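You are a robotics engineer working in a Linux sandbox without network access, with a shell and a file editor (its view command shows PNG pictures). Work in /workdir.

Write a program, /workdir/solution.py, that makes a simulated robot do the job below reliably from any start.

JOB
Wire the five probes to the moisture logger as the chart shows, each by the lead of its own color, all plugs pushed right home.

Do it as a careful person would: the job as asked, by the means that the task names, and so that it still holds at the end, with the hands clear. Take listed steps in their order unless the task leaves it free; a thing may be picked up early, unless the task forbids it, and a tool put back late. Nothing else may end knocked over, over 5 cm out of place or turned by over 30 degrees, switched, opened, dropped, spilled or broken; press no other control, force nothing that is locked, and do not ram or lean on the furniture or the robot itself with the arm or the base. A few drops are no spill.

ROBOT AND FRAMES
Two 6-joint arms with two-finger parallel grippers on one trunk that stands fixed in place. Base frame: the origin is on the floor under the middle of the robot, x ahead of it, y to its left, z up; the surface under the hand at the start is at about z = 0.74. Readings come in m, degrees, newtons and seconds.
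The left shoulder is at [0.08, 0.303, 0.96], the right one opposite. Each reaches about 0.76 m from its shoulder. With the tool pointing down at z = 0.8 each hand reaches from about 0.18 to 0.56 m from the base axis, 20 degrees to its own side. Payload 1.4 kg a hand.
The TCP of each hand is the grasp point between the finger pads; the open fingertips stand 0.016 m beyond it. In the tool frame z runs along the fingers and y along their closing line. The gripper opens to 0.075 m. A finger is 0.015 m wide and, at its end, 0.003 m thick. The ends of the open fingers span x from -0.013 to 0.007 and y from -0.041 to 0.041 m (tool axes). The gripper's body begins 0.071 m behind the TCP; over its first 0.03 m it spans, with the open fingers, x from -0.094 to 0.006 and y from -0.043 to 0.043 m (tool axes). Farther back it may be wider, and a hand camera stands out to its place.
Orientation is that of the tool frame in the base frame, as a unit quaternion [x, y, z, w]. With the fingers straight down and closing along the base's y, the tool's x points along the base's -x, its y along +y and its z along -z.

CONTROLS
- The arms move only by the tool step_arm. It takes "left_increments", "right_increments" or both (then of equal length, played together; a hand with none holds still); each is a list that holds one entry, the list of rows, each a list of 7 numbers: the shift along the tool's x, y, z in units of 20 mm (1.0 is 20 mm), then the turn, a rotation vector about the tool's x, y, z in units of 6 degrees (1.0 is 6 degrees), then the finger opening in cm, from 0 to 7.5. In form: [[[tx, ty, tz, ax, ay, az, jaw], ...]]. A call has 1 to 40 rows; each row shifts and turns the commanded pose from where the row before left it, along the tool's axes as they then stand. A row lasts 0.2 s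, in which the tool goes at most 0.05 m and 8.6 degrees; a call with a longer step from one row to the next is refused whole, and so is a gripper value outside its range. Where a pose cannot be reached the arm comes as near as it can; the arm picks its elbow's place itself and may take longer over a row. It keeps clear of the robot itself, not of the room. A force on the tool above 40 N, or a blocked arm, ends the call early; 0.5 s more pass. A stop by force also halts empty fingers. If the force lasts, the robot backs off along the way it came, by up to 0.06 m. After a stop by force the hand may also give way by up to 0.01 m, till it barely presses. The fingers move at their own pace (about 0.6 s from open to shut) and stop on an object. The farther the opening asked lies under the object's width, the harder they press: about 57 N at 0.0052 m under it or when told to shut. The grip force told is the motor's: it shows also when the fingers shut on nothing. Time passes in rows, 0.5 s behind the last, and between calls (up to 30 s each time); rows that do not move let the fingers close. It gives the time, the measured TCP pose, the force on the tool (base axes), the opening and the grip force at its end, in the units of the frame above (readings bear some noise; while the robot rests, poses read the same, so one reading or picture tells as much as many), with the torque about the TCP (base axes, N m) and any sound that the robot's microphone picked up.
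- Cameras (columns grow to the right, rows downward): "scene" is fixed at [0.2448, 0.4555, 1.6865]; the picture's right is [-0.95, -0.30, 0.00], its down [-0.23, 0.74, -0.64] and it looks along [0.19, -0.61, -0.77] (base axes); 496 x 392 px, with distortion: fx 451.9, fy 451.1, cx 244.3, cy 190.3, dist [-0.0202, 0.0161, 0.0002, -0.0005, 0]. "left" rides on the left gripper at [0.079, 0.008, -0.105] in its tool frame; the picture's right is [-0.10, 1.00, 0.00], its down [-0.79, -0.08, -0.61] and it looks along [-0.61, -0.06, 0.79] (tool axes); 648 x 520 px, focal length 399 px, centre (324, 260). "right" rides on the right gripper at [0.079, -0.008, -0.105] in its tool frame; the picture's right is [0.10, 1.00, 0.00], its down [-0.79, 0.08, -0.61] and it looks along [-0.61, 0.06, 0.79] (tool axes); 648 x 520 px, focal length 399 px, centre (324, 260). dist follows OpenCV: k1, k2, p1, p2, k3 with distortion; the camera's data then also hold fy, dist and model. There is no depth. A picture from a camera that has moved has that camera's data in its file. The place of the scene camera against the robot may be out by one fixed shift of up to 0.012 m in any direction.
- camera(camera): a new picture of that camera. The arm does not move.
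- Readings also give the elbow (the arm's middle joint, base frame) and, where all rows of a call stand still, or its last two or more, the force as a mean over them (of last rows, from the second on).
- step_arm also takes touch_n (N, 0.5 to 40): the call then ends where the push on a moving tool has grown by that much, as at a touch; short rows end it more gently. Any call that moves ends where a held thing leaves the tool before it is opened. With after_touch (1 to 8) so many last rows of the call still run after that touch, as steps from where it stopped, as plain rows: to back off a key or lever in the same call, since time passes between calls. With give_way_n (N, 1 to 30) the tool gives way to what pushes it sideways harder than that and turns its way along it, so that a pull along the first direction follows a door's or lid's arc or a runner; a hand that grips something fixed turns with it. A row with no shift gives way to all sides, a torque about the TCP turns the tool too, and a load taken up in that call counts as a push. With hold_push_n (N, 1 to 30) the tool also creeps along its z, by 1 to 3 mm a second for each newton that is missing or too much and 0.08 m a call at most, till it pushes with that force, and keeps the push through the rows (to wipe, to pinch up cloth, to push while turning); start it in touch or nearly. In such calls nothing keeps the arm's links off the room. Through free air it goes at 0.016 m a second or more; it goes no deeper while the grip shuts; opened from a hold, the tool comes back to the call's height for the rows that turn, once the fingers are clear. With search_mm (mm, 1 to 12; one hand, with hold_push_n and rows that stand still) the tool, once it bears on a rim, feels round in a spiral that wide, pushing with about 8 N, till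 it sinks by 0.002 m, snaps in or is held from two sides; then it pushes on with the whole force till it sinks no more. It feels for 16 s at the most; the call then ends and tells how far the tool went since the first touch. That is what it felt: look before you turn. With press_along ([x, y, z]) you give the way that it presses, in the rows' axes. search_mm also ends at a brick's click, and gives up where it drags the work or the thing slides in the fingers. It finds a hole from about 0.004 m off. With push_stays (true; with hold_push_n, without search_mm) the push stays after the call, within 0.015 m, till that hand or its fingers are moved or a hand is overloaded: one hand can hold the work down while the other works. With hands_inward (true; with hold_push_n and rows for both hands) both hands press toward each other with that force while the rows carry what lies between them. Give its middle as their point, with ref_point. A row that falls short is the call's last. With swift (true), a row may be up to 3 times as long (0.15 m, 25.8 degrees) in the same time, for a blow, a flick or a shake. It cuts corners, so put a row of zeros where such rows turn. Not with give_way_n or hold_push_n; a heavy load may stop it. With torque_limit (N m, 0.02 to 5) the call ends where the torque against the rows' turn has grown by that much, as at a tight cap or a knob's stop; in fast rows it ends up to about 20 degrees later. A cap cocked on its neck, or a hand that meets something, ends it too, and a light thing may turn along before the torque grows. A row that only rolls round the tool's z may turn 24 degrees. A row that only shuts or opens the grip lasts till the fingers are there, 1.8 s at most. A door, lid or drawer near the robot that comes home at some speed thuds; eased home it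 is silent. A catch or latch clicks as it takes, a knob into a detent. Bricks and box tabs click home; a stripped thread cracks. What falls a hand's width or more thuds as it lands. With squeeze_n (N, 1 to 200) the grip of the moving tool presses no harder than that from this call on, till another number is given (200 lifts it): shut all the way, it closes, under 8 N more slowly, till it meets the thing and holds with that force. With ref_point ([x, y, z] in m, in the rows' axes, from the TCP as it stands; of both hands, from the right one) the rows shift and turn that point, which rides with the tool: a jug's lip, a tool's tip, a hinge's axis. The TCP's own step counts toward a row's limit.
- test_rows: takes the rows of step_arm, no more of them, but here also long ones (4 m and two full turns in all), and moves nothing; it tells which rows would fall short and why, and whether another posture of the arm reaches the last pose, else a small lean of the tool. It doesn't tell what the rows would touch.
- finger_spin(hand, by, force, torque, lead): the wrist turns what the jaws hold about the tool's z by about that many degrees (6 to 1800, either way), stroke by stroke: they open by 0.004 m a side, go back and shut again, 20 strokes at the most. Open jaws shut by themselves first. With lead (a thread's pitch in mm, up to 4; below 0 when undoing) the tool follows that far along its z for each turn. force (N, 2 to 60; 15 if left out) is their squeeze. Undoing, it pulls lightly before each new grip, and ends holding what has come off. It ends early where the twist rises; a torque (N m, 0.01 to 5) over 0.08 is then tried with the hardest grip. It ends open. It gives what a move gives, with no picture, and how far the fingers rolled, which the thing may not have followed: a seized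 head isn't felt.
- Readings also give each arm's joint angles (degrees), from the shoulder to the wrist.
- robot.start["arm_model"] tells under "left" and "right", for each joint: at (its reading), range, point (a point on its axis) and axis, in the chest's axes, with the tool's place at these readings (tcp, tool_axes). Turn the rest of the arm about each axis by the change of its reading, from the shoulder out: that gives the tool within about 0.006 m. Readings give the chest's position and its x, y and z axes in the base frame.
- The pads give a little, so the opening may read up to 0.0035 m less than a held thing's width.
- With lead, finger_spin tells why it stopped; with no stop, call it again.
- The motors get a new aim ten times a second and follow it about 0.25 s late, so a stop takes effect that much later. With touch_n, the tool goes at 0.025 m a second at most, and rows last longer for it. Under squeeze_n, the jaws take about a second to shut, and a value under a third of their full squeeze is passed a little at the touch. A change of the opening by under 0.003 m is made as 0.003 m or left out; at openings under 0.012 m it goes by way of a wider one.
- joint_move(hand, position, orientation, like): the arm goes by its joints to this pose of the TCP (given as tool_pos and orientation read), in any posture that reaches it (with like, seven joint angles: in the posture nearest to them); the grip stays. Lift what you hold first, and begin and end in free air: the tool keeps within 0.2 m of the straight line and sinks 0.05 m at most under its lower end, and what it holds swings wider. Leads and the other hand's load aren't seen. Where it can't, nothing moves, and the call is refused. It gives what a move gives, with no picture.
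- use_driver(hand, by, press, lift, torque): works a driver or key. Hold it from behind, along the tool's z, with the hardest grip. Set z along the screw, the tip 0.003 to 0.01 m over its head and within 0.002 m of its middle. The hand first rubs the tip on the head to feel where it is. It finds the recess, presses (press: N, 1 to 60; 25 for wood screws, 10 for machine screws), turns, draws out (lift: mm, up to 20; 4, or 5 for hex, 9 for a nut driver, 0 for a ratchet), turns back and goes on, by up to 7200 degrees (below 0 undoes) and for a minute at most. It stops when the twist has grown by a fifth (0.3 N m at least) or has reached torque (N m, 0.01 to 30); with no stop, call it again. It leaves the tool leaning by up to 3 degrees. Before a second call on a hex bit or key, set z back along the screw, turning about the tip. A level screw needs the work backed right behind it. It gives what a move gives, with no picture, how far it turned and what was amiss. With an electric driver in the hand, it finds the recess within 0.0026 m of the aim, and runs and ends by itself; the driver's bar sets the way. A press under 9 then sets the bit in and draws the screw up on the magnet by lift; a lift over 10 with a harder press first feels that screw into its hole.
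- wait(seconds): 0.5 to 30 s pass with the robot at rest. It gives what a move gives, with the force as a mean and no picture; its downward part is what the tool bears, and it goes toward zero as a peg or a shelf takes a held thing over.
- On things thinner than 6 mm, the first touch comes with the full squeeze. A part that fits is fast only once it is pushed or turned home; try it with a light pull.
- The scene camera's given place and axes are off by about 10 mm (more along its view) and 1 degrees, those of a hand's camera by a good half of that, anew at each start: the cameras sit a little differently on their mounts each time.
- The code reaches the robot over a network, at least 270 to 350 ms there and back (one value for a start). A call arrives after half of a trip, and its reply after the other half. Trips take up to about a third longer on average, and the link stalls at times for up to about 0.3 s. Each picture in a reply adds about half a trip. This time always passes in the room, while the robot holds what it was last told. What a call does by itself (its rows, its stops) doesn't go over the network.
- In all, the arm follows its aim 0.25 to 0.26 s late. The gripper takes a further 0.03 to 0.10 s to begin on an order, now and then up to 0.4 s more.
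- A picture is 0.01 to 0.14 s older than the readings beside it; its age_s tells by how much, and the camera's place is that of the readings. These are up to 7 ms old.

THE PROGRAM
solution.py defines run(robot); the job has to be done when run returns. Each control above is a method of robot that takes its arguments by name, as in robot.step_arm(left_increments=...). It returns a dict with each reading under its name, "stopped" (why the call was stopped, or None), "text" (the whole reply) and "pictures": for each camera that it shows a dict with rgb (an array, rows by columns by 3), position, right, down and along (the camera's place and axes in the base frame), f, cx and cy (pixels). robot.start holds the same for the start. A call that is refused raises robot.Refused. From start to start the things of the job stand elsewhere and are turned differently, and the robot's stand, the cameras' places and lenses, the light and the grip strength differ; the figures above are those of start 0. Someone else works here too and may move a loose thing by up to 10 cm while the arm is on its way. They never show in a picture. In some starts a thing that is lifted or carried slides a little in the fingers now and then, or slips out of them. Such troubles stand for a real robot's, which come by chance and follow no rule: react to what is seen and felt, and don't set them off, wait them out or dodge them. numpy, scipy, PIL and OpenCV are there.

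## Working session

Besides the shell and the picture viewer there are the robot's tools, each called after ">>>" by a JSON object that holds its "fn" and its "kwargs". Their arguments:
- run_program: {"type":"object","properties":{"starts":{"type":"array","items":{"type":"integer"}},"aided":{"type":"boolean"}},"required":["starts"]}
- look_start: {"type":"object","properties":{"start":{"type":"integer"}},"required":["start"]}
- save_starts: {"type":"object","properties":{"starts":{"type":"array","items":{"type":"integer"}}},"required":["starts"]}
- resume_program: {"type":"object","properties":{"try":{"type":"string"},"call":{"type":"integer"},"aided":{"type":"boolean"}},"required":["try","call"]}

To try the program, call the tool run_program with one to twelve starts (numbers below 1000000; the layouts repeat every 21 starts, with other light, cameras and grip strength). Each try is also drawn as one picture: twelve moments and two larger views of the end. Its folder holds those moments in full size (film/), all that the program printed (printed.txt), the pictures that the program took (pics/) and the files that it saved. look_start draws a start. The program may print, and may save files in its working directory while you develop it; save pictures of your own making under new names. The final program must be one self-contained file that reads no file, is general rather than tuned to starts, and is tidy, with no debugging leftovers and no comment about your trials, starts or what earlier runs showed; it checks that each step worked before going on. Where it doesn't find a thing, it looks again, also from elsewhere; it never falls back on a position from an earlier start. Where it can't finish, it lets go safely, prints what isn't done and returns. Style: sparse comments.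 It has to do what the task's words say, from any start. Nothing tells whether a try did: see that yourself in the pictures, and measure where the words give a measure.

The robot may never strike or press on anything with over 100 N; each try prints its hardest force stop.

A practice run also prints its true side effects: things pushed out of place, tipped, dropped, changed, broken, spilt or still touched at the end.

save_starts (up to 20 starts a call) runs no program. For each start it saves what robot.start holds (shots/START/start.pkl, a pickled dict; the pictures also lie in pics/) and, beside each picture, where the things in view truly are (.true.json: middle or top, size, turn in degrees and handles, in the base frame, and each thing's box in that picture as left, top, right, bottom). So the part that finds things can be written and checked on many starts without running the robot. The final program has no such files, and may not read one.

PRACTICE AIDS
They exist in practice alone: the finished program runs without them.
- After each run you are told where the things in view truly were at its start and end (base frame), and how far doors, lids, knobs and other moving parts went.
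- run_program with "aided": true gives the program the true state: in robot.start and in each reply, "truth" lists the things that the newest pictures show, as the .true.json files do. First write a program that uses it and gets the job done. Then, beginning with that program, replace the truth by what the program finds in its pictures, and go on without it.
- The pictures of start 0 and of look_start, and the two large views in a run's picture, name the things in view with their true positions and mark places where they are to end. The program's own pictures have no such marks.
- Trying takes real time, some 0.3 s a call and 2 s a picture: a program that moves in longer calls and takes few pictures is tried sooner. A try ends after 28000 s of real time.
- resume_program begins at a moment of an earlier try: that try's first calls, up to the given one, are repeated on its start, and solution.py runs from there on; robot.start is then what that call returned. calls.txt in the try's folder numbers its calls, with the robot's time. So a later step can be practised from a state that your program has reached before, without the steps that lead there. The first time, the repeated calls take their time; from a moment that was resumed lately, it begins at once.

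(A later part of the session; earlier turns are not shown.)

```bash
cd /workdir && cat src/plan.py; cat src/dbg.py; cat dev.py t62.py nv.py
```

```text
def hand_points():
    """Points on the shut fingers, the gripper's body and the camera (tool axes), and the finger each moves with."""
    z, flank, thick = np.array(FINGER[::-1]).T
    points = []
    for h in np.linspace(0.016, -0.054, 8):
        back = np.interp(h, z, flank)
        points += [(x, sign * np.interp(h, z, thick), h, sign)
                   for x in np.linspace(0.007, back, 2 - int(back / 0.02)) for sign in (-1, 1)]
    points += itertools.product(np.linspace(-0.094, 0.006, 6), np.linspace(-0.05, 0.05, 6), (-0.062, -0.1), [0])
    points += [(x, y, z, 0) for x, z in ((0.03, -0.085), (0.055, -0.088), (0.08, -0.09), (0.1, -0.1), (0.108, -0.125))
               for y in (-0.028, -0.01, 0.01, 0.028)]
    return np.array(points)[:, :3], np.outer(np.array(points)[:, 3], [0, 0.5, 0])


HAND, HAND_OPENS = hand_points()


def hand_at(p, R, opening):
    return p[..., None, :] + (HAND + np.multiply.outer(opening, HAND_OPENS)) @ np.swapaxes(R, -1, -2)


def hand_room(bench, points):
    return np.minimum(bench.clearance(points).min(axis=-1), points[..., HAND[:, 2] < -0.02, 2].min(axis=-1) - TABLE)


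def grasp_pose(centre, axis, part, tilt):
    """The pose that pinches a level part with the fingertips down on what it lies on."""
    R = np.stack([axis, np.cross(axis, UP), 0 * axis - UP], axis=-1) @ tilt
    corners = np.array([(x, y * (part.radius + 0.003), 0.016) for x in (-0.004, 0.007) for y in (-1, 1)])
    up = R[..., 2, :]
    depth = (part.height + (up @ corners.T).min(axis=-1)) / up[..., 2]
    return centre - part.setback * axis - depth[..., None] * R[..., 2], R


def one_rod(centre, axis):
    return centre[None], axis[None], np.zeros(1)


def batches(costs, possible, size):
    """The indices of the possible choices, the cheapest first, in parts of that size."""
    order = np.argsort(costs)
    order = order[possible[order]][:40 * size]
    return [order[k:k + size] for k in range(0, len(order), size)]


def plan_grasp(arm, bench, rods, part, angles):
    """The cheapest grasp of one of the rods (middles, axes, costs) at one of the angles (skew, lean, pitch, cost)."""
    centres, axes, costs = (np.repeat(item, len(angles), axis=0) for item in rods)
    tilts = np.tile(Rot.from_euler("ZXY", angles[:, :3], degrees=True).as_matrix(), (len(rods[0]), 1, 1))
    p, R = grasp_pose(centres, axes, part, tilts)
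    above = p - HOVER * R[..., 2]
    margin = np.minimum(arm.margin(p, R), arm.margin(above, R))
    costs = costs + np.tile(angles[:, 3], len(rods[0])) + 0.3 * shortfall(margin, 10)
    costs += sum(20 * (lengths(centres - part.setback * axes - place) < 0.015) for place in bench.tried)
    best = Grasp(np.inf)
    for some in batches(costs, margin > 2, 100):
        if costs[some[0]] > best.cost:
            break
        for spare, penalty in ((0.018, 0), (0.011, 2)):
            skew = np.arctan2(abs(tilts[some, 0, 1]), abs(tilts[some, 1, 1]))
            opening = np.minimum((2 * part.radius + spare + 0.01 * np.sin(skew)) / np.cos(skew), 0.055)
            low = hand_at(p[some] + 0.005 * UP * (part is CORD), R[some], opening)
            room = np.minimum(hand_room(bench, low), hand_room(bench, hand_at(above[some], R[some], opening)))
            room = np.minimum(room, bench.litter_room(low[:, :8], centres[some]) + 0.002)
            total = np.where(room > 0.002, costs[some] + penalty + 600 * shortfall(room, 0.012) + bench.snagging(low), np.inf)
            if total.min() < best.cost:
                k = some[total.argmin()]
                best = Grasp(total.min(), arm, centres[k], axes[k], part, tilts[k], opening[total.argmin()], angles, k // len(angles))
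    return best


def pivot_path(wall, held, goal, shares, lever=LEVER):
    """Poses that carry the pinch up and toward a wall, round the pin's tip, from one angle of the plug to another.

    wall holds the place of the tip, the way into the wall and how far the hand leans at first, once or for many walls.
    The plug ends just so steep that its pin, and not its body, touches the wall.
    """
    tip, inward, first = wall
    share = np.reshape(shares, (-1,) + (1,) * np.ndim(tip))
    lean = np.radians(first + (goal + STEEPEST - 92 - first) * share ** 2)
    slope = np.radians(STEEPEST + (first + 90 - held - STEEPEST) * (1 - share) ** 2)
    x, z = inward * np.cos(lean) - UP * np.sin(lean), -UP * np.cos(lean) - inward * np.sin(lean)
    R = np.stack([x, np.cross(z, x), z], axis=-1)
    pinch = UP * (0.005 * share + lever * np.sin(slope)) - inward * (lever * np.cos(slope) + PIN_RADIUS * np.sin(slope))
    return tip + pinch - R @ PINCH, R


def plan_pivot(arm, bench, colour, held, goal, start):
    """The cheapest wall at which a plug, held at that angle to the fingers, can be levered round to the goal."""
    tips, inward, costs, flatter = (np.array(part) for part in zip(*(
        wall + (flatter,) for wall in bench.walls(colour) for flatter in (0, 9, 18))))
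    walls = tips, inward, (max(held - 60, goal + STEEPEST - 92) - flatter)[:, None]
    costs += flatter / 7 + 15 * lengths(flat(tips - start)) + bench.tug(colour, tips)
    costs += 200 * shortfall(bench.lead_room(colour, at_height(tips - 0.02 * inward, TABLE)), 0.02)
    costs += sum(4 * (lengths(flat(tips - place)) < 0.05) for place in bench.stalled)
    p, R = pivot_path(walls, held, goal, np.linspace(0, 1, 4))
    p, R = np.vstack([p, p[[0, 3]] - 0.025 * inward + [[0 * UP], [0.05 * UP]]]), R[[0, 1, 2, 3, 0, 3]]
    margin = arm.margin(p.reshape(-1, 3), R.reshape(-1, 3, 3)).reshape(len(p), -1).min(axis=0)
    margin = np.minimum(margin, arm.margin(p[3] + 0.024 * inward, R[3]) + 6)
    costs += 0.3 * shortfall(margin, 10)
    best = np.inf, None
    for part in batches(costs, margin > 3, 30):
        if costs[part[0]] >= best[0]:
            break
        hand = hand_at(p[:, part], R[:, part], 0.013)
        room = np.minimum(bench.clearance(hand), hand[..., 0] - BODY_FRONT)
        room = np.min([room[..., HAND[:, 2] < -0.02].min(axis=(0, 2)), room[4].min(axis=1),
                       bench.clearance(tips[part] - 0.05 * inward[part]) - 0.02], axis=0)
        total = np.where(room > 0.002, costs[part] + 400 * shortfall(room, 0.01), np.inf)
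        if total.min() < best[0]:
            best = total.min(), [item[part[total.argmin()]] for item in walls]
    return best


def plan_seat(arm, bench, hole, plug, trail, used=()):
    """The cost and the axes of the best way to hold a plug (tip and axis in the tool's axes) upright over a hole.

    The camera should look along the trail, past the seated plugs, and not from a side that it has used in vain.
    """
    outward = unit(flat(hole) - arm.base)
    rolls = np.arange(-100, 101, 10)
    R = turns(UP, np.radians(rolls)) @ frame(-UP, -outward) @ frame(plug[1], np.array([1.0, 0, 0])).T
    p, sides = hole - R @ plug[0], -outward @ turns(UP, -np.radians(rolls))
    margin = np.minimum(arm.margin(p + 0.025 * UP, R), arm.margin(p - 0.04 * UP, R))
    room = bench.clearance(hand_at(p - PIN_LENGTH * UP, R, 0.024)[:, HAND[:, 2] < -0.02]).min(axis=-1)
    costs = abs(rolls) / 60 + 2 * (1 + sides @ trail) + 0.3 * shortfall(margin, 15) + 300 * shortfall(room, 0.02)
    for offset in (flat(bench.hole(*key) - hole) for key in bench.seated):
        costs += 150 * shortfall(abs(np.cross(sides, offset) @ UP), 0.028) * (abs(sides @ offset - 0.06) < 0.05)
    costs += sum(8 * (sides @ unit(flat(side)) > 0.88) for side in used)
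    # The joints give under the push, and the robot stops an arm that has given by about 0.38 rad.
    lever = R @ (plug[0] - arm.kin.wrist)
    pitch = 1.6 * norm(flat(hole) - arm.base) / STIFFNESS[1] + (lever + abs(arm.kin.links[2]) * R[:, :, 2]) @ outward / STIFFNESS[3]
    costs += 0.6 * shortfall(0.38 / np.hypot(pitch, lever @ np.cross(UP, outward) / STIFFNESS[4]), 27)
    costs[(margin < 2) | (room < 0.002)] = np.inf
    return costs.min(), R[costs.argmin()]


def held_at(angle):
    """The tip and the axis, in the tool's axes, of a plug that points so many degrees away from the fingers."""
    axis = turn([0, np.radians(angle), 0]) @ UP
    return PINCH + (LEVER - 0.002) * axis, axis


def gripped(grasp):
    tip, axis = held_at(np.sign(grasp.tilt[0, 0]) * np.degrees(np.arccos(grasp.tilt[0, 2])))
    return tip + grasp.part.setback * axis, axis


def grasp_angles(skews, leans, pitches, extra):
    """Rows of skew, lean, pitch and cost. Fingers that both lean and point back reach only the top of a rod."""
    angles = np.array(list(itertools.product(skews, leans, pitches)), float)
    slant, lean, pitch = abs(np.sin(np.radians(angles[:, 0]))), abs(angles[:, 1]), angles[:, 2]
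    return np.column_stack([angles, (3 + lean / 2) * slant + 6 * slant ** 2 + extra(slant, lean, pitch)])


SKEWS = np.array([0, 18, -18, 36, -36, 52, -52])
CORD_ANGLES = grasp_angles(
    np.r_[SKEWS, SKEWS + 180], (0, 8, -8, 15, -15), (0, 12, -12, 24, -24, -36),
    lambda slant, lean, pitch: (lean / 4.5) ** 2 + abs(pitch) / 15 + shortfall(pitch, -12) * (0.1 + 2 * slant + lean / 8))
PLUG_ANGLES = grasp_angles(
    np.r_[SKEWS, SKEWS + 180], (0, 8, -8, 16, -16, 24, -24), (0, 12, -12, 24, -24, -33, 31),
    lambda slant, lean, pitch: (lean / 12) ** 2 + abs(pitch) / 15 + 20 * ((lean > 8) & (pitch < -12)))
NECK_ANGLES = np.vstack([grasp_angles(
    SKEWS[:3] + back, range(-42, 43, 7), pitches,
    lambda slant, lean, pitch: 6 + (lean / 22) ** 4 + abs(pitch) / 15 + shortfall(pitch, -12) * lean / 40)
    for back, pitches in ((0, (-12, 0, 10, 18, 25, 31)), (180, (0, -12, -24, -33)))])
PIN_FIRST_ANGLES = grasp_angles(
    range(-36, 37, 12), range(-12, 13, 6), (-15, -8, 0, 8, 15, 22),
    lambda slant, lean, pitch: (lean / 6) ** 2 + abs(pitch - 15) / 10 + shortfall(pitch, 0) / 2 + 20 * ((lean > 8) & (pitch < -12)))


def roll_of(arm):
    p, R = arm.pose()
    return roll_to(arm, p, turn(np.cross(-UP, R[:, 2])).T @ R[:, 0])


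def roll_to(arm, p, toward):
    """The roll, within the wrist's range, that turns the camera from the base's side to that side."""
    inward = unit(arm.base - flat(p))
    return np.clip(np.arctan2(np.cross(inward, toward)[2], inward @ toward), -1.88, 1.88)


def hanging_pose(arm, p, roll):
    """The pose at p, or nearer to the base if need be, that leans away from the base no more than it must."""
    inward = unit(arm.base - flat(p))
    R = turns(np.cross(UP, inward), np.radians(np.arange(121))) @ frame(-UP, turn(UP * roll) @ inward)
    for back in np.arange(0, 0.3, 0.01):
        margin = arm.margin(p + back * inward, R)
        if margin.max() > 4:
            break
    return p + back * inward, R[np.minimum(margin, 12).argmax()]


def glide(arm, start, end, count):
    """Hanging poses from one point and roll to another, starting and ending gently."""
    shares = 0.5 - 0.5 * np.cos(np.linspace(0, np.pi, count + 1)[1:])
    return [hanging_pose(arm, x[:3], x[3]) for x in np.r_[start] + np.outer(shares, np.r_[end] - np.r_[start])]


def dangling(arm, point, roll, plug):
    """The hanging pose at which the cord of a held plug comes down from that point."""
    return hanging_pose(arm, point + 0.06 * flat(hanging_pose(arm, point, roll)[1] @ plug[1]), roll)


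def overreach(arm, points):
    return 200 * np.maximum(lengths(points - arm.kin.point[1]) - 0.71, 0)


def lanes(bench, length, gaps, skews, straights=(1,)):
    """Lines of points that lead away from the logger's ends; after a straight part they bend away from the robot."""
    middle, along = bench.boxes()[0][:2]
    back = np.cross(UP, along)
    sign, gap, shift, skew, straight = np.array(list(itertools.product(
        (-1, 1), gaps, np.linspace(-0.06, 0.06, 9), skews, straights))).T[..., None, None]
    bend = np.radians(skew) + np.clip((np.arange(0, length, LANE_STEP)[:, None] - straight) / 0.07, 0, 1.7)
    steps = LANE_STEP * (sign * np.cos(bend) * along + np.sin(bend) * back)
    tips = middle + sign * (0.12 + gap) * along + shift * back + TABLE * UP
    return tips + np.cumsum(steps, axis=1) - steps


def pick_costs(centres, axes, seats):
    """How awkward it is to plug in plugs that lie about so. seats tells for each arm how awkward all but the grasp is."""
    costs = 0
    for near in axes @ turns(UP, np.radians([-18, 0, 18])):
        options = []
        for skew in SKEWS[:5]:
            pose = grasp_pose(centres + 0.015 * near, near, PLUG, Rot.from_euler("ZY", (skew, 10), degrees=True).as_matrix())
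            options += [min(seat, 30) + abs(skew) / 10 + np.clip(10 - arm.margin(*pose), 0, 16) for arm, seat in seats.items()]
        costs += np.min(options, axis=0) / 3
    return costs


def spot_costs(bench, colour, lines, seats):
    """How bad a place the start of each line is for the pin of a plug."""
    tips, outs, beds = lines[:, 0], (lines[:, 1] - lines[:, 0]) / LANE_STEP, (lines[:, :2] + lines[:, 1:3]) / 2
    costs = pick_costs(tips + LEVER * outs + PLUG_RADIUS * UP, -outs, seats)
    costs += 300 * shortfall(bench.footing(beds).min(axis=1), 0.06)
    costs += 400 * shortfall(bench.lead_room(colour, beds).min(axis=1), 0.035)
    return costs + 30 * lengths(flat(tips - bench.hole(colour, "port"))) + 15 * lengths(flat(tips - bench.hole(colour, "probe")))


def resting_pose(arm, bench, line, plug):
    """The pose and the roll that put a held plug, or else a cord, down at the start of a line; None if there are none."""
    out = unit(line[1] - line[0])
    toward = np.cross(UP, out) * np.sign(out[1]) if plug is None else -out * np.sign(plug[1][0])
    place = line[0] + (LEVER if plug is None else norm(plug[0] - PINCH)) * out + 0.02 * UP
    roll = roll_to(arm, place, toward)
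    p, R = hanging_pose(arm, place, roll)
    if plug is not None:
        ends = np.array([plug[0], plug[0] - 0.014 * plug[1], plug[0] - 0.045 * plug[1], [0, 0, 0.016]]) @ R[2]
        p[2] = TABLE - np.min(ends - [0, 0.005, 0.005, 0.001])
    if (norm(flat(p - place)) < 0.005 and R[:, 0] @ toward > 0.7 and arm.margin(np.array([p, p + 0.08 * UP]), R).min() > 2
            and hand_room(bench, hand_at(p, R, 0.024)) > 0.004):
        return (p, R), roll
    return None


def plan_place(arm, bench, colour, plug, seats):
    """The best way to put the loose plug of a lead down beside the logger, its cord running back to the seated one."""
    lines = lanes(bench, 0.125, (0.08, 0.11, 0.14, 0.18, 0.22, 0.26), range(-180, 180, 20))
    back = flat(bench.anchor(colour) - lines[:, 1])
    bend = np.arccos(np.clip(np.sum(back * (lines[:, 1] - lines[:, 0]), axis=1) / lengths(back) / LANE_STEP, -1, 1))
    costs = spot_costs(bench, colour, lines, seats) + 60 * shortfall(bench.mapped(bench.ground, lines[:, 3:]).min(axis=1), 0.11)
    costs += bench.tug(colour, lines[:, 2]) + 80 * shortfall(lengths(back), 0.23) + 3 * bend ** 2
    best = Lay(np.inf)
    for k in np.argsort(costs)[:400]:
        if costs[k] >= best.cost:
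            break
        rest = resting_pose(arm, bench, lines[k], plug)
        if rest and costs[k] + 30 * (1 + rest[0][1][2, 2]) < best.cost:
            best = Lay(costs[k] + 30 * (1 + rest[0][1][2, 2]), [rest[0]], rest[1], lines[k, :2])
< truncated lines 274-317 >
...UP, bench.boxes()[0][1])
    roll = roll_to(arm, anchor + way * back, side * back)
    poses = [hanging_pose(arm, anchor + (way - 0.005) * (np.cos(a) * back + np.sin(a) * UP), roll) for a in (0.7, 0.5, 0.35, 0.2)]
    poses[1:] = [pose for pose in poses[1:] if hand_room(bench, hand_at(*pose, 0.024)) > 0.01]
    return Lay(30 * (1 + poses[-1][1][2, 2]), poses, roll, np.tile(anchor - 0.06 * back, (4, 1)))


def plan_draw(arm, bench, colour, end, way, side, seats):
    """The best way to lay out the loose plug of a lead whose other plug is in, with the cord held so far from that.

    The loose end leaves the fingers on that side of the tool's x. A long loose end trails, and its plug lands nearer.
    """
    if way < 0.21:
        return plan_haul(arm, bench, colour, way, side)
    best, foot = Lay(np.inf), at_height(bench.anchor(colour), TABLE)
    reach = np.interp(way, [0.24, 0.31], [0.12, 0.27])
    for cost, line, out in sorted(zip(*beds(bench, colour, other(end), seats, reach)), key=lambda bed: bed[0])[:40]:
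        place = foot + (way - np.interp(way, [0.24, 0.31], [0.05, 0.11])) * out + 0.035 * UP
        roll = roll_to(arm, place, side * out)
        p, R = hanging_pose(arm, place, roll)
        while hand_room(bench, hand_at(p, R, 0.024)) < 0.01:
            p = p + 0.01 * UP
        cost += 100 * norm(p - place) + 30 * (1 + R[2, 2])
        if cost < best.cost:
            best = Lay(cost, [hanging_pose(arm, foot + (way - 0.06) * out + 0.15 * UP, roll), (p, R)], roll, line)
    return best


def cord_rods(bench, colour, clouds, cord, axes, way):
    """Where a traced cord may be pinched: level rods that point along it, their costs, and the way to each."""
    offsets, further = cord - cord[:, None], way - way[:, None]
    near = lengths(offsets) < 0.02
    sense = np.sum(near * further * np.sum(offsets * axes[:, None], axis=2), axis=1)
    level = flat(axes) * np.where(sense < 0, -1, 1)[:, None]
    room = np.minimum(bench.clearance(cord), cord[:, 2] - TABLE)
    centres = cord - np.outer(np.minimum(room - CORD_RADIUS, 0.012), UP)
    costs = 30 * abs(way - way.max() / 2) if bench.anchor(colour) is None else 80 * abs(way - 0.34) + 100 * shortfall(way, 0.24)
    costs += 15 * axes[:, 2] ** 2 + 15 * np.any(near & (abs(further) > 0.06), axis=1) + 3 * (centres[:, 2] > TABLE + 0.008)
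    costs += 1500 * shortfall(distances(centres, clouds.values()), 0.025)
    some = np.unique(np.rint(cord / 0.015), axis=0, return_index=True)[1]
    return (centres[some], level[some] / lengths(level[some])[:, None], costs[some]), way[some]


def sliding_poses(arm, bench, tips):
    """The cost and the poses that lead the shut fingertips through these points, leaning no more than they must."""
    leans, best = np.arange(0, 46, 3), (np.inf, None)
    for roll in np.radians([-100, -60, 0, 60, 100]):
        poses = []
        for tip in tips:
            inward = unit(arm.base - flat(tip))
            R = turns(np.cross(UP, inward), np.radians(leans)) @ frame(-UP, turn(UP * roll) @ inward)
            p = tip - R @ FINGERTIPS.mean(axis=0)
            reached = np.minimum(arm.margin(p, R), arm.margin(p + 0.03 * UP, R)) > 4
            if reached.any():
                poses.append((p[reached.argmax()], R[reached.argmax()]))
        if len(poses) == len(tips):
            hands = np.array([hand_at(p, R, 0.0) for p, R in poses])
            room = hand_room(bench, hands).min()
            cost = 20 * (1 + poses[0][1][2, 2]) + 400 * max(0.015 - room, 0) + bench.snagging(hands).max()
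            if room > 0.005 and cost < best[0]:
                best = cost, poses
    return best


def plan_drag(arm, bench, cord, axes, way):
    """The best way to hook a cord with the shut fingers and to drag it over the table to where it can be grasped."""
    def trouble(points):
        return 150 * np.maximum(lengths(flat(points - arm.base)) - 0.52, 0) + 200 * shortfall(bench.footing(points), 0.06)

    some = np.unique(np.rint(cord / 0.02), axis=0, return_index=True)[1]
    some = some[(cord[some, 2] < TABLE + 0.008) & (abs(way[some] - way.max() / 2) < way.max() / 2 - 0.03)]
    node, angle, length = np.reshape(list(itertools.product(some, range(24), (0.05, 0.08, 0.11))), (-1, 3)).T
    points, toward = at_height(cord[node.astype(int)], TABLE + 0.002), circle(1.0, 24)[angle.astype(int)]
    square = abs(np.cross(axes[node.astype(int)], toward)[:, 2])
    paths = np.linspace(points - toward * 0.02 / np.maximum(square, 0.7)[:, None], points + toward * length[:, None], 6, axis=1)
    costs = trouble(paths[:, -1]) + 10 * (1 - square) + sum(5 * (lengths(points - place) < 0.03) for place in bench.tried)
    possible = (square > 0.7) & (bench.footing(paths).min(axis=1) > 0.018) & (trouble(paths[:, -1]) < trouble(points) - 4)
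    best = Lay(np.inf)
    for k, in batches(costs, possible, 1):
        cost, poses = sliding_poses(arm, bench, paths[k]) if costs[k] < best.cost else (np.inf, None)
        if costs[k] + cost < best.cost:
            best = Lay(costs[k] + cost, poses, None, np.array([points[k], paths[k, -1]]))
    return best


import os, pickle, time
np.set_printoptions(precision=1,suppress=True,linewidth=250)
_LOG=open('log.txt','w') if not globals().get('OFFLINE') else None
_N=[0,0]
PARAM={}#PARAM
RESUME=PARAM.get('resume')
VIEWS=[]
TRUTH={}
def log(*a):
    print(*a,file=_LOG,flush=True)
class Spy:
    def __init__(s,robot): s.r=robot; s.start=robot.start; s.Refused=robot.Refused
    def __getattr__(s,name):
        def f(**k):
            _N[0]+=1
            if _N[0]>PARAM.get('limit',1500): raise SystemError('limit')
            r=getattr(s.r,name)(**k)
            if name=='step_arm': _N[1]=_N[0]
            if name=='step_arm' and PARAM.get('scene',9999)<=_N[0]:
                c=s.r.camera(camera='scene'); cv2.imwrite(f'sc{_N[0]}.png',c['pictures']['scene']['rgb'][...,2::-1]); log('  scene',_N[0],[(t['name'],t['centre']) for t in c.get('truth',[]) if PARAM['only'][0] in t['name']])
            if name=='camera' and k['camera']!='scene':
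                s.last=r; TRUTH['now']=r.get('truth',[]); TRUTH['pic']=r['pictures'][k['camera']]
            return r
        return f
def trace(x,reply=None):
    if reply is None:
        x.n=_N[0]; x.truth=TRUTH.get('now'); x.picture=TRUTH.get('pic')
        VIEWS.append(dict(n=x.n,side=x.arm.side,opening=x.opening,errors=x.arm.errors.copy(),truth=x.truth,q=x.q,held=x.held,picture={k:v for k,v in x.picture.items() if k!='rgb'}))
        log(f'#{_N[0]} pic',x.arm.side,'p',x.p*1000)
    else:
        extra=[l for l in reply['text'].split('\n') if not any(w in l[:24] for w in ('t:','_tool_pos','_orientation','_ft_','_opening','_finger','_joint','_elbow','chest','_mean','joints allow','stops so')) or l.startswith('stopped')]
        log(f'#{_N[0]}',x.side,'t',reply['t'],'p',1000*x.pose()[0],'lag',np.degrees(x.kin.inverse(*x.aim)-x.q),'F',np.array(reply[x.side+'_ft_force']),'open',round(x.opening*1000,1),reply[x.side+'_finger_force'],'elbow',reply[x.side+'_joint angles'][3],round(np.degrees(x.q[2]),1),extra or '')
def dump(job):
    pickle.dump(dict(views=VIEWS,start={k:v for k,v in job.robot.start.items()},errors={a.side:a.errors for a in job.arms},mounts={a.side:a.mount for a in job.arms},bench={k:v for k,v in job.bench.__dict__.items()}),open('state.pkl','wb'))
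def true_plugs(view,colour):
    out=[]
    for t in view.truth or []:
        if t['name']==colour+' probe plug': out.append(t)
    return out
def true_held(view,colour):
    T=true_plugs(view,colour)
    if not T: return ''
    t=min(T,key=lambda t:norm(np.array(t['centre'])-view.p))
    return f"true {t['centre']} tilt {t['tilt']} yaw {t['yaw']}"
def checkpoint(job):
    log('CHECKPOINT',_N[1])
    pickle.dump(dict(start=dict(job.robot.start),n=_N[1],busy=job.busy and job.busy.side,bench=job.bench.__dict__,arms=[{k:v for k,v in a.__dict__.items() if k not in ('robot','kin')} for a in job.arms]),open(f'ck{_N[1]}.pkl','wb'))
def restore(robot):
    S=pickle.load(open(RESUME,'rb')); spy=Spy(robot); spy.start=S['start']; job=Job(spy); _N[0]=_N[1]=S['n']
    job.bench.__dict__.update(S['bench'])
    fix_bench(job.bench)
    if PARAM.get('only'): job.order=lambda:[c for c in PARAM['only'] if job.open_ends(c)]; job.verify=lambda:None
    for a,d in zip(job.arms,S['arms']):
        a.__dict__.update(d)
        if a.side==S['busy']: job.busy=a
    return job
def true_alpha(view,colour):
    T=true_plugs(view,colour)
    if not T: return ''
    t=min(T,key=lambda t:norm(np.array(t['centre'])-view.p))
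    A=np.arange(-30,130,0.5); ax=np.column_stack([np.sin(np.radians(A)),0*A,np.cos(np.radians(A))])
    tilt=np.degrees(np.arccos(-(ax@view.R.T)[:,2])); tilt=np.minimum(tilt,180-tilt); e=abs(tilt-t['tilt'])
    k=[i for i in range(1,len(A)-1) if e[i]<=e[i-1] and e[i]<e[i+1] and e[i]<3]
    return 'TRUE '+'/'.join('%.0f'%A[i] for i in k)
def true_all(view,colour,job):
    T=view.truth or []
    lg=[t for t in T if 'logger' in t['name']]
    if lg and view.arm is job.nearest(job.bench.ports()[2]): TRUTH['off']=flat(job.bench.boxes()[0][0]-lg[0]['centre'])
    return 'TRUE '+' '.join(str((np.array(t['centre'])+TRUTH.get('off',0))*1000)+str(t['tilt']) for t in true_plugs(view,colour))
def fix_bench(b):
    if b.rim is None and b.ground is not None:
        points = np.dstack(np.meshgrid(*(np.arange(n) * MAP_CELL + c for n, c in zip(MAP_SIZE, MAP_CORNER)), [TABLE], indexing="ij"))
        front = points[(b.ground > 0).argmax(axis=0), np.arange(MAP_SIZE[1])]
        x, y, _ = front[abs(front[:, 1] - b.logger[1]) < 0.4].T
        b.rim = least_squares(lambda line: np.polyval(line, y) - x, [0, np.median(x)], loss="cauchy", f_scale=0.004).x - [0, 0.005]
        b.home = b.boxes()[0][0]
import pickle,glob,time,sys,json,os
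from mont import mont
OFFLINE=True
for _f in ('core','dbg','view','arm','see','bench','plan','job'): exec(compile(open(f'/workdir/src/{_f}.py').read(),f'/workdir/src/{_f}.py','exec'))
def bgr(v): return v.rgb[...,::-1].copy()
def dots(im,uv,c=(0,255,255),r=1):
    for p in np.reshape(uv,(-1,2)):
        if np.all(np.abs(p)<3000): cv2.circle(im,(int(round(p[0]*8)),int(round(p[1]*8))),int(r*8),c,-1,cv2.LINE_AA,3)
class Fake:
    Refused=Exception
def load(run,only=None):
    run=run if run.startswith('runs') else 'runs/'+run
    S=pickle.load(open(run+'/state.pkl','rb')); r=Fake(); r.start=S['start']; job=Job(r)
    for a in job.arms:
        a.errors=np.r_[S['errors'][a.side],0,0,0][:15]; p,R=a.told; pic=r.start['pictures'][a.side]
        a.mount=S['mounts'][a.side] if 'mounts' in S else (R.T@(pic['position']-p),R.T@camera_axes(pic))
    job.bench.__dict__.update(S['bench']); views=[]
    files=sorted(glob.glob(run+'/pics/*.png'),key=lambda f:int(os.path.basename(f).split('_')[0])); files=[f for f in files if '/000_' not in f and 'scene' not in f]
    files=files[-len(S['views']):]
    for d,f in zip(S['views'],files):
        if only is not None and d['n'] not in only: continue
        a=job.arms[d['side']=='right']; a.opening=d['opening']; a.q=d['q']; a.held=d.get('held')
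        v=View(dict(d['picture'],rgb=cv2.imread(f)[...,::-1]),a); v.n=d['n']; v.truth=d['truth']; v.file=f; views.append(v)
    return job,views
def load_rec(s):
    f=f'v/rec{s}.pkl'
    r=Fake(); r.start=pickle.load(open(f'shots/{s}/start.pkl','rb')); job=Job(r); views=[]
    for k,e in enumerate(pickle.load(open(f'runs/012_start{s}/rec.pkl','rb'))):
        a=job.arms[e['side']=='right']; a.opening=e['opening']; v=View(e['pic'],a); v.n=k; v.truth=e['truth']; views.append(v)
    b=job.bench
    if not os.path.exists(f):
        sights=[(v,find_rings(v),find_sockets(v)) for v in views]
        for v,rings,_ in sights:
            P=v.on_plane(rings,PORT_Z); row=row_of_ports(P)
            if row is not None: b.set_ports(P[row])
        tips=[]
        for a in job.arms:
            own=[v for v in views[:12] if v.arm is a]; tips.append((own[0],find_fingertips(own)))
        b.guess_sockets(sights)
        for l in(True,False): b.calibrate(job.arms,tips,sights,l)
        pickle.dump((b.logger,b.sockets,[a.errors for a in job.arms]),open(f,'wb'))
    b.logger,b.sockets,E=pickle.load(open(f,'rb'))
    for a,e in zip(job.arms,E): a.errors=e
    for v in views: v.place()
    return job,views
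def mosaic(job,V,z=0.743,cell=0.0015):
    y0=job.bench.logger[1]
    xs=np.arange(0.85,0.22,-cell); ys=np.arange(y0+0.62,y0-0.55,-cell)
    P=np.dstack(np.meshgrid(xs,ys,[z],indexing='ij')); best=np.zeros(P.shape[:2]); im=np.zeros(P.shape,np.uint8)
    for v in V:
        d=v.origin-P; w=d[...,2]/lengths(d)*v.shows(P); m=w>best; best[m]=w[m]; im[m]=sample(bgr(v),v.project(P))[m]
    return im,lambda p:np.stack([(ys[0]-p[...,1])/cell,(xs[0]-p[...,0])/cell],-1)
BGR=dict(blue=(255,120,0),green=(0,255,0),yellow=(0,255,255),white=(255,255,255),red=(0,0,255))
def draw_bench(job,im,px):
    b=job.bench
    xs=np.arange(0.22,0.85,0.002); ys=np.arange(-1,1,0.002); P=np.dstack(np.meshgrid(xs,ys,[TABLE+0.02],indexing='ij'))
    dots(im,px(P[abs(b.clearance(P))<0.0008]),(255,0,255),0.5); dots(im,px(P[abs(b.mapped(b.ground,P))<0.0015]),(255,255,0),0.5)
def truth_job(s):
    r=Fake(); r.start=pickle.load(open(f'shots/{s}/start.pkl','rb')); job=Job(r); b=job.bench
    T={}
    for c in ('left','right','scene'):
        for t in json.load(open(f'shots/{s}/pics/000_{c}.true.json'))['things']: T[(t['name'],tuple(t['centre']))]=t
    T=list(T.values()); return job,T
from dev import *
import dev
dev.log=lambda *a:None
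def ck(run,n):
    job,V=load(run,set()); S=pickle.load(open(f'runs/{run}/ck{n}.pkl','rb')); job.bench.__dict__.update(S['bench']); job.bench.rim=None; fix_bench(job.bench); return job
if __name__=='__main__':
  for run in sys.argv[1:]:
    ns=sorted(int(os.path.basename(f)[2:-4]) for f in glob.glob(f'runs/{run}/ck*.pkl'))
    for n in ns:
        S=pickle.load(open(f'runs/{run}/ck{n}.pkl','rb'))['bench']
        if ('green','port') in S['seated'] and ('green','probe') not in S['seated']: break
    else: print(run,'none'); continue
    job=ck(run,n); b=job.bench; print('==',run,n,(b.logger*1000).round(),(b.rim*1000).round(),b.sockets['green']*1000)
    t=time.time()
    for arm,(c,goal) in job.seat_costs('green','probe').items():
        if c<50:
            cost,w=plan_pivot(arm,b,'green',75,goal,b.sockets['green']); print(arm.side,round(c,1),goal,round(cost,1),w and (w[0]*1000,w[1][:2]*100,w[2]))
    print(round(time.time()-t,2))
from dev import *
# nv.py run:n ... : the first picture at or after call n
ims=[];labels=[]
for a in sys.argv[1:]:
    if ':' not in a: continue
    run,ns=a.split(':'); run=run.replace('.','_start')
    N=[d['n'] for d in pickle.load(open(f'runs/{run}/state.pkl','rb'))['views']]
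    want={min(n for n in N if n>=int(x)) for x in ns.split(',')}
    job,V=load(run,want)
    for v in V: ims.append(bgr(v)[:400,64:584]); labels.append(f'{run[9:]}:{v.n}')
mont(ims,'v/a.png',3,0.85,labels)
```

```bash
cd /workdir && sed -n 270,320p src/plan.py; cat ed.py; cat mock.py | head -60; grep -n "stopped\|force" runs/056_start122/log.txt | cut -c1-260 | head; python3 -c "import pyflakes" ; ls runs/056_start122 | head -20
```

```text
            break
        rest = resting_pose(arm, bench, lines[k], plug)
        if rest and costs[k] + 30 * (1 + rest[0][1][2, 2]) < best.cost:
            best = Lay(costs[k] + 30 * (1 + rest[0][1][2, 2]), [rest[0]], rest[1], lines[k, :2])
    return best


def plan_lay(arm, bench, colour, plug, seats):
    """The best way to lay out a whole lead that hangs by one plug, or else by its cord, along the table's front."""
    lines = lanes(bench, LEAD_LENGTH, (0.04, 0.06, 0.09), (-12, 0, 12), (0.2, 0.26, 0.32, 0.38, 0.44))
    slopes = lines + np.outer(LANE_STEP * np.arange(lines.shape[1]) - 0.045, UP)
    costs = spot_costs(bench, colour, lines, seats) + overreach(arm, slopes).max(axis=1) / 2
    for weight, room, wanted in ((300, bench.mapped(bench.ground, lines), 0.08), (200, bench.clearance(lines[:, 3:]), 0.04),
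                                 (200, bench.lead_room(colour, lines), 0.04)):
        costs += weight * shortfall(room.min(axis=1), wanted + 0.03 * (plug is None))
    for k in np.argsort(costs)[:200]:
        rest = resting_pose(arm, bench, lines[k], plug)
        if rest:
            pose, roll = rest
            poses = [hanging_pose(arm, p, roll) if plug is None else dangling(arm, p, roll, plug) for p in slopes[k, :3:-1]]
            return Lay(costs[k], poses + [pose], roll, lines[k])
    return Lay(np.inf)


def beds(bench, colour, end, seats, reach=0.27):
    """Lines round one hole of a lead on which its other plug may come to rest: their costs, points and ways out."""
    outs = circle(1.0, 180)
    lines = at_height(bench.hole(colour, end), TABLE) + reach * np.linspace(1, 1.55, 6)[:, None] * outs[:, None]
    room = np.minimum(bench.clearance(lines), bench.mapped(bench.ground, lines) - 0.02)
    costs = 300 * shortfall(room.min(axis=1), 0.08) + 400 * shortfall(bench.lead_room(colour, lines).min(axis=1), 0.04)
    costs += 50 * np.maximum(lines[:, 3, 0] - bench.logger[0] - 0.05, 0) + pick_costs(lines[:, 1] + PLUG_RADIUS * UP, outs, seats)
    costs += sum(1.5 * (outs @ unit(flat(bench.hole(*key) - bench.hole(colour, end))) > 0.9) for key in bench.seated)
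    return costs + 5 * lengths(flat(lines[:, 3] - bench.hole(colour, other(end)))), lines, outs


def plan_trail(arm, bench, colour, end, plug, seats):
    """The best way to bring a lead that hangs by one plug down to that plug's hole, the rest trailing on the table."""
    costs, lines, outs = beds(bench, colour, end, seats)
    costs += overreach(arm, lines[:, -1] + 0.45 * UP)
    k, hole = costs.argmin(), bench.hole(colour, end)
    roll = roll_to(arm, hole, -outs[k])
    poses = [dangling(arm, p, roll, plug) for p in np.linspace(lines[k, -1] + 0.45 * UP, hole + 0.12 * UP, 14)]
    return Lay(costs[k], poses, roll, lines[k])


def plan_haul(arm, bench, colour, way, side):
    """The way to pull a plug that hangs over the table's rim up onto it, with the cord held so far from the seated plug."""
    anchor, back = bench.anchor(colour), np.cross(UP, bench.boxes()[0][1])
    roll = roll_to(arm, anchor + way * back, side * back)
    poses = [hanging_pose(arm, anchor + (way - 0.005) * (np.cos(a) * back + np.sin(a) * UP), roll) for a in (0.7, 0.5, 0.35, 0.2)]
    poses[1:] = [pose for pose in poses[1:] if hand_room(bench, hand_at(*pose, 0.024)) > 0.01]
def sub(f,a,b,n=1):
    s=open(f'/workdir/src/{f}.py').read(); assert s.count(a)>=1,(f,a); open(f'/workdir/src/{f}.py','w').write(s.replace(a,b) if n==0 else s.replace(a,b,n))
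def between(f,a,b,new):
    s=open(f'/workdir/src/{f}.py').read(); i=s.index(a); j=s.index(b,i) if b else len(s); open(f'/workdir/src/{f}.py','w').write(s[:i]+new+s[j:])
from t36 import *
import dev
class Mock:
    class Refused(Exception): pass
    def __init__(s,job):
        s.job=job; s.start=job.robot.start; s.path=[]; s.calls=0; s.open={'left':0.012,'right':0.012}; s.pose={a.side:a.told for a in job.arms}
        job.robot=s
        for a in job.arms: a.robot=s; a.aim=a.told; a.q=a.kin.inverse(*a.told); a.held=None
    def reply(s):
        r=dict(text='',stopped=None,t=0)
        for a in s.job.arms:
            p,R=s.pose[a.side]; q=a.kin.inverse(p,R)
            r.update({a.side+'_tool_pos':p,a.side+'_orientation':Rot.from_matrix(R).as_quat(),a.side+'_joint angles':np.insert(np.degrees(q),2,0),a.side+'_opening':s.open[a.side],a.side+'_ft_force':[0,0,0],a.side+'_finger_force':0})
        return r
    def step_arm(s,**k):
        s.calls+=1
        for a in s.job.arms:
            for row in k.get(a.side+'_increments',[[]])[0]:
                p,R=s.pose[a.side]; row=np.array(row); assert norm(row[:3])*0.02<=0.05 and norm(row[3:6])*6<=8.6,row
                s.pose[a.side]=p+R@row[:3]*0.02,R@turn(np.radians(row[3:6]*6)); q=a.kin.inverse(*s.pose[a.side]); s.path.append(np.r_[s.pose[a.side][0],np.degrees(q),a.kin.margin(q),s.calls])
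        return s.reply()
    def joint_move(s,hand,position,orientation,like):
        s.pose[hand]=np.array(position),Rot.from_quat(orientation).as_matrix(); return s.reply()
dev.log=lambda *a:print(*a) if a[0]=='put down' else None; dev.trace=lambda *a:None
if __name__=='__main__':
  job,V=first(sys.argv[1]); b=job.bench; m=Mock(job); ims=[]; n=0
  def show(name):
    global n
    P=np.array(m.path); m.path=[]; print(name,len(P),'rows',int(P[-1,-1]-P[0,-1]+1),'calls','min margin',P[:,9].min().round(1))
    if n<6:
        im=np.full((260,1200,3),255,np.uint8); X=np.linspace(0,390,len(P)); C=[(255,0,0),(0,160,0),(0,0,255),(200,0,200),(0,160,200),(0,0,0)]
        for k in range(3): dots(im,np.column_stack([X,170-110*P[:,k]]),C[k],1)
        for k in range(6): dots(im,np.column_stack([400+X,130-P[:,3+k]]),C[k],1)
        dots(im,np.column_stack([950-300*P[:,1],260-300*P[:,0]]),C[0],1); cv2.putText(im,name,(810,20),0,0.5,(0,0,0)); ims.append(im[::1]); n+=1
  for c in ('yellow','blue','green','red','white'):
    t=time.time(); cost,g,goal=job.plan_plugging(c,'port'); g2=job.plan_by_plug(c,'port'); print(c,round(cost,1),round(g2.cost,1),round(time.time()-t,1))
    if g2.arm is None: continue
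    a=g2.arm; m.open[a.side]=0.012
    p,R=grasp_pose(g2.centre,g2.axis,g2.radius,g2.tilt); a.travel(p+0.05*UP,R); m.path=[]
    job.put_down(a,c,'port',gripped(g2)); show(c+' lay')
    a=job.nearest(b.hole(c,'port')); w=plan_pivot(a,b,c,90,22,b.ports()[0])[1]; p,R=pivot_path(*w,90,22,0,[1])[0]; a.travel(p+0.05*UP,R); m.path=[]
    a.held=held_at(22); lay=plan_trail(a,b,c,'port',a.held); job.hoist(a,PLUG_RADIUS,lay); show(c+' trail %.1f %s'%(lay.cost,lay.line[3]*1000)); a.held=None
    b.seated|={(c,'port')}
    m.open[a.side]=0.003; an=b.anchor(c); p=an+[0.2,0.05,0.03]; a.travel(*hanging_pose(a,p,0.3)); m.path=[]
    lay=plan_draw(a,b,c,'probe',0.34,-1); job.draw_out(a,an,0.34,lay); show(c+' draw %.1f %s'%(lay.cost,lay.line[3]*1000))
    m.open[a.side]=a.opening=0.012; job.put_down(a,c,'probe',held_at(-90)); print('place',b.places[c][0]*1000); m.path=[]
    b.expect(c); b.seated|={(c,'probe')}
  cv2.imwrite('v/a.png',cv2.resize(np.vstack(ims),None,fx=0.75,fy=0.6,interpolation=cv2.INTER_AREA))
302:#190 left t 460.3 p [381.  296.8 823.9] lag [ 0.1  1.7  0.  -0.2 -0.1 -0. ] F [-0.9 -0.3  1.1] open 11.7 57.0 elbow 118.1 118.1 ['stopped in row 3 (left hand): the force on the tool passed its limit at 40 N (the readings are from after the stop); the comma
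357:#224 left t 533.0 p [398.3   8.6 767.1] lag [-0.2  2.9  0.5 -0.5 -1.5  0.1] F [-0.5  1.1  1.7] open 0.0 43.6 elbow 73.2 73.3 ['stopped in row 1 (left hand): the held thing left the tool; the commanded pose is now the measured one']
433:#271 left t 630.9 p [383.  166.7 789.4] lag [-0.8 -1.1  0.9  1.3  3.  -0.8] F [-0.2  0.  -1.2] open 0.0 0.1 elbow 104.8 104.9 ['stopped in row 4 (left hand): the held thing left the tool; the commanded pose is now the measured one']
941:#578 right t 1317.9 p [ 528.8 -170.3 1111.7] lag [13.6  3.2 19.9 10.2 -3.2  1.8] F [2.1 0.9 2.6] open 0.0 44.2 elbow 46.7 46.6 ['heard: thud', 'stopped in row 20 (right hand): the held thing left the tool; the commanded pose is now the measured one']
calls.txt
ck1045.pkl
ck106.pkl
ck155.pkl
ck209.pkl
ck228.pkl
ck249.pkl
ck277.pkl
ck348.pkl
ck376.pkl
ck482.pkl
ck51.pkl
ck549.pkl
ck581.pkl
ck605.pkl
ck671.pkl
ck691.pkl
ck741.pkl
ck769.pkl
ck798.pklTraceback (most recent call last):
  File "<string>", line 1, in <module>
    import pyflakes
ModuleNotFoundError: No module named 'pyflakes'
```

```bash
cd /workdir && python3 dg.py 056_start122 | cut -c1-200 | sed -n 1,260p
```

```text
== runs/056_start122
51 b (323,107>101)(369,118>98)v1 port:0.4 GL[0,0,15][0,-2,1][0,-2,1] 71 W|10|15|18 19 HO 19 H....pppppppp SEATED
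106 b (342,76>-106)v1 probe:0.4 GL[0,0,8][-3,2,2][-2,-1,2] 74? W|10|12|18|20 29 30 H...pppppp SEATED
155 y (327,657>78)(371,648>78)v1 port:6.4 GL[-36,0,15][-2,1,-1][-2,1,-1] 72 W|10|14|17 18 HO 19 H STOP@190...ppp SEATED
209 y (393,11>-74)v1 probe:10.8 GL[180,-8,0][-1,-1,-4] STOP@224[-2,5,-10] MISS
228 y (406,8>-70)v1 probe:inf GLn[180,-14,0][0,-3,0][1,-5,2][2,-4,2] put[355,32]
249 y (387,39>-86)v1 probe:3.2 GL[12,6,15][-3,0,0][-3,4,1] 71 W|10|14 STOP@271 FAILED put NONE
277 y (381,73>-148)v1 probe:2.3 GL[0,0,0][0,0,3][0,0,3] 86 W|10|14|20|23 51 W|10|15 44 W|10|16 27 26 H....ppp SEATED
348 g (606,396>75)(652,385>76)v1 tr0.4 g (650,383>73)(606,398>67)v3 port:11.7 GL[0,-8,24] ! replan 6.7[-3,0,-1][-3,-4,1] put[397,474] HO
376 g (393,500>-52)v1 port:0.2 GL[0,0,15][-1,0,1][-1,0,2] 70 W|10|16 23 HO 25 H....... 25 25 H...pppppp SEATED
482 g v1 probe:inf logger tr0.34 tr0.43 g (342,72>-129)v6 probe:-1.0 GL[0,0,8][-1,2,2][0,2,2] 74 W|10|14|20 37 W|10|9 24 24 H...ppp SEATED
549 r (588,34>74)(636,22>76)v1 tr0.46 r (587,35>81)(633,24>80)v3 port:inf GR[-162,8,-33][-2,-4,2][-4,-4,2] put[368,119] HO STOP@578 ! LOST
581 r (570,-164>11)(576,-287>-13)v2 port:inf GR[180,0,-12][2,-3,8][2,-3,8] put[368,119] HO
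605 r (370,97>76)(535,-164>-24)v1 port:0.8 GL[0,0,15][-1,0,1][-1,-1,1] 70 W|10|14|18 15 HO 16 H...pppppppppppppppp SEATED
671 r v1 probe:inf tr0.36 tr0.43 r (367,-65>-109)v6 probe:3.3 GL[0,6,15] unseen
691 r (365,-65>-109)v1 probe:2.8 GL[0,6,15] unseen[-2,-2,0][-3,2,1] 70 W|10|14|18 22 21 H...ppp SEATED
741 w (535,738>108)(513,757>81)v1 port:inf tr0.29 tr0.31 tr0.34 w (535,733>107)(513,750>89)v9 port:inf DRAG[590,545,742]
769 w v1 port:inf tr0.07 tr0.07 tr0.09 tr0.26 w (529,717>82)(547,704>89)v9 port:inf GLc[0,0,-36] unseen
798 w v2 port:inf tr0.06 tr0.09 tr0.1 tr0.25 tr0.3 w (528,719>81)(544,718>89)v9 port:inf GLc[-144,-15,24] unseen
835 w v1 port:inf tr0.06 tr0.06 tr0.08 tr0.19 tr0.38 w (545,707>90)(529,719>80)v9 port:inf GLc[180,15,24] ! replan inf
873 w v1 port:inf tr0.0 tr0.07 tr0.2 tr0.46 w (546,705>90)(528,717>83)v9 port:inf GLc[180,0,-36] unseen
903 w v1 port:inf tr0.07 tr0.07 tr0.33 w (546,705>90)(529,717>81)v9 port:inf GLc[0,0,-24][0,2,3][0,3,2] HO
946 w (428,-112>-61)(447,-111>-42)v1 port:inf GR[144,0,0][-1,1,6][0,1,6] put[368,119] HO
982 w (372,81>69)(559,-111>-13)v1 port:0.4 GL[0,0,15][-2,-1,0][-2,0,0] 70 W|10|14|20 54 W|10|11 27 HO logger 28 H- 27 H...pppp SEATED
1045 w (383,-39>-117)v1 probe:2.4 GL[-12,6,15][-2,-2,0][-2,4,1] 71 W|10|13|15 18 19 H...pppp SEATED
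```

```bash
cd /workdir && sed -n 294,306p runs/056_start122/log.txt | cut -c1-200; echo ...; awk '/^#56[0-9] |^#57[0-9] /||/off|holds/' runs/056_start122/log.txt | sed -n '/#56[0-9] /,/#578/p' | cut -c1-170 | head -50; grep -n "traced white\|by cord\|drag" runs/056_start122/log.txt | tail -42 | cut -c1-170
```

```text
#185 left t 446.3 p [ 391.5  132.1 1021. ] lag [-0.4 -1.3  0.5  0.7 -0.5  0.7] F [ 5.3 -4.   2.8] open 11.9 56.8 elbow 79.4 79.6 
#186 left t 452.8 p [379.1 311.4 903.3] lag [-0.3  0.9  0.5 -0.3 -0.5  0.2] F [-0.6 -0.6  1.3] open 11.7 56.5 elbow 105.9 105.9 
#187 left t 456.4 p [375.5 297.4 845.2] lag [-0.2  0.6  0.8 -0.7 -0.8  0.7] F [-0.1 -0.5  2.1] open 11.7 57.2 elbow 118.7 118.8 
#188 pic left p [375.5 297.4 845.2]
  lid 188 0.8 [ 1.1 -1. ] share 0.51
  held 188 yellow alpha 19.0 [-0.9  0.8] score 9.3 
  hole 188 [-1.  -0.7  0. ] seat 1.3 roll -61.0 
#189 left t 458.9 p [383.9 293.8 830.9] lag [ 0.5  0.9 -0.9 -0.6  0.4  0.5] F [-6.4  1.   0.7] open 11.7 57.2 elbow 118.2 118.3 
#190 left t 460.3 p [381.  296.8 823.9] lag [ 0.1  1.7  0.  -0.2 -0.1 -0. ] F [-0.9 -0.3  1.1] open 11.7 57.0 elbow 118.1 118.1 ['stopped in row 3 (left hand): the force on the tool passed its limit a
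#192 left t 462.9 p [380.8 296.9 823.4] lag [-0.   1.6 -0.2 -0.  -0.1 -0. ] F [-5.7  0.1  4.1] open 11.7 56.8 elbow 118.1 118.2 
#193 pic left p [380.8 296.9 823.4]
  offset 193 [3.5 3.9] shift [0.6 1.4] tip [4.8 1.3 2. ] 5
#194 left t 464.9 p [382.6 296.4 827.9] lag [-0.1 -1.1 -0.  -0.2 -0.   0. ] F [ 3.1  1.4 -1.6] open 11.7 57.2 elbow 118.0 118.1 
...
#562 right t 1276.8 p [555.    5.5 828.3] lag [ 0.1  1.2  0.5 -1.5 -0.6 -0.7] F [0.  0.2 2. ] open 36.0 0.1 elbow 58.6 58.8 
#563 right t 1278.2 p [556.5   7.  808. ] lag [ 0.   1.1  0.7 -1.1 -0.6 -0.7] F [0.8 1.1 2.3] open 36.0 0.1 elbow 60.8 60.8 
#564 pic right p [556.5   7.  808. ]
#565 right t 1280.6 p [569.4  31.9 781.3] lag [ 0.1  0.9 -0.2 -0.8  0.6  0.7] F [-11.6  -7.1   1.5] open 36.0 0.0 elbow 51.3 51.5 
#566 pic right p [569.4  31.9 781.3]
#567 right t 1282.5 p [571.3  24.8 771.9] lag [-0.4  0.9  1.4 -1.4  0.7  0.9] F [-3.1 -1.7  1.6] open 36.0 0.1 elbow 51.9 52.2 
#568 right t 1284.2 p [571.8  23.2 768.2] lag [-0.4  1.1  1.1 -1.2  0.1  0.6] F [-2.8 -1.2  2. ] open 36.0 0.0 elbow 52.6 52.6 
#569 right t 1286.0 p [578.7  32.1 758.4] lag [ 0.4  0.7  0.4 -0.2  0.6 -0.6] F [-9.  -6.8  1.8] open 36.0 0.0 elbow 46.5 46.6 
#570 right t 1287.5 p [582.2  28.9 758.6] lag [ 0.   0.8  0.4 -0.2  0.1 -0.1] F [-11.8  -7.4   1.8] open 36.0 0.2 elbow 46.0 46.0 
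  off [-2.3 -3.7  2.1]
#571 right t 1290.2 p [583.   29.  758.9] lag [0.1 0.8 0.3 0.1 0.2 0.1] F [-12.7  -7.9   1.8] open 10.9 23.9 elbow 45.7 46.1 
#572 right t 1291.4 p [583.4  29.3 759.2] lag [ 0.1  0.8  0.3  0.2  0.1 -0.1] F [2.  2.2 1.8] open 10.4 49.0 elbow 45.4 46.1 
  off3 [-3.5 -4.5  2.2]
#573 right t 1293.7 p [551.4   1.6 800. ] lag [-0.4 -1.6  0.1 -0.4 -0.4 -0.5] F [ 9.2  6.7 -2.2] open 10.4 49.4 elbow 65.2 65.4 
  holds True 0.0104
#574 right t 1302.8 p [ 550.3    8.5 1385.3] lag [ 0.3  0.5 -0.4 -1.8 -0.9 -0.6] F [-7.7 -6.1 -8.5] open 10.2 48.6 elbow 45.6 45.8 
#575 right t 1303.9 p [ 552.4    5.2 1385.4] lag [ 0.3  0.5 -0.4 -1.8 -0.9 -0.6] F [-7.1 -5.1 -7.8] open 10.2 48.3 elbow 45.6 45.8 
#576 right t 1308.6 p [ 632.6 -156.7 1381.6] lag [-0.2  0.7 -0.7 -1.4 -0.1 -0.3] F [-7.5 -1.5 -6.1] open 10.2 48.5 elbow 45.4 45.5 
#577 right t 1312.9 p [ 628.6 -152.9 1217.9] lag [-0.4  1.  -1.3  0.7 -0.6  0.6] F [-9.8 -1.7 -9.3] open 9.9 46.6 elbow 46.0 46.2 
#578 right t 1317.9 p [ 528.8 -170.3 1111.7] lag [13.6  3.2 19.9 10.2 -3.2  1.8] F [2.1 0.9 2.6] open 0.0 44.2 elbow 46.7 46.6 ['heard: thud', 'stopped in row 20 (right h
1215:  traced white [745, 747, 749] 59 0.29
1224:  traced white [745, 747, 749, 751, 753, 755] 107 0.31
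1231:  traced white [745, 747, 749, 751, 753, 755, 757, 759, 761] 138 0.34
1235:  by cord left [570.3 560.1 742. ] 25.43 27.47 0.01
1236:drag left [[590.7 545.9 742. ]
1257:  traced white [774, 776, 778] 23 0.07
1264:  traced white [774, 776, 778, 780, 782, 784] 17 0.07
1271:  traced white [774, 776, 778, 780, 782, 784, 786, 788, 790] 30 0.09
1278:  traced white [780, 782, 784, 786, 788, 790, 792, 794, 796] 52 0.26
1281:  by cord left [631.4 458.4 899.2] 13.72 27.47 0.08
1299:  traced white [805, 807, 809] 38 0.06
1306:  traced white [805, 807, 809, 811, 813, 815] 15 0.09
1313:  traced white [805, 807, 809, 811, 813, 815, 817, 819, 821] 33 0.1
1320:  traced white [811, 813, 815, 817, 819, 821, 823, 825, 827] 59 0.25
1327:  traced white [817, 819, 821, 823, 825, 827, 829, 831, 833] 94 0.3
1330:  by cord left [676.6 375.6 830.5] 27.91 27.47 0.22
1347:  traced white [841, 843, 845] 7 0.06
1354:  traced white [841, 843, 845, 847, 849, 851] 12 0.06
1361:  traced white [841, 843, 845, 847, 849, 851, 853, 855, 857] 27 0.08
1368:  traced white [847, 849, 851, 853, 855, 857, 859, 861, 863] 68 0.19
1375:  traced white [853, 855, 857, 859, 861, 863, 865, 867, 869] 104 0.38
1378:  by cord left [658.7 395.  839.9] 17.56 27.47 0.19
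1399:  traced white [879, 881, 883] 0 0.0
1406:  traced white [879, 881, 883, 885, 887, 889] 18 0.07
1413:  traced white [879, 881, 883, 885, 887, 889, 891, 893, 895] 87 0.2
1420:  traced white [885, 887, 889, 891, 893, 895, 897, 899, 901] 106 0.46
1423:  by cord left [626.9 468.5 863.4] 15.1 27.47 0.1
1439:  traced white [908, 910, 912] 14 0.07
1446:  traced white [908, 910, 912, 914, 916, 918] 21 0.07
1453:  traced white [908, 910, 912, 914, 916, 918, 920, 922, 924] 116 0.33
1456:  by cord left [568.5 502.4 742. ] 6.16 27.47 0.27
```

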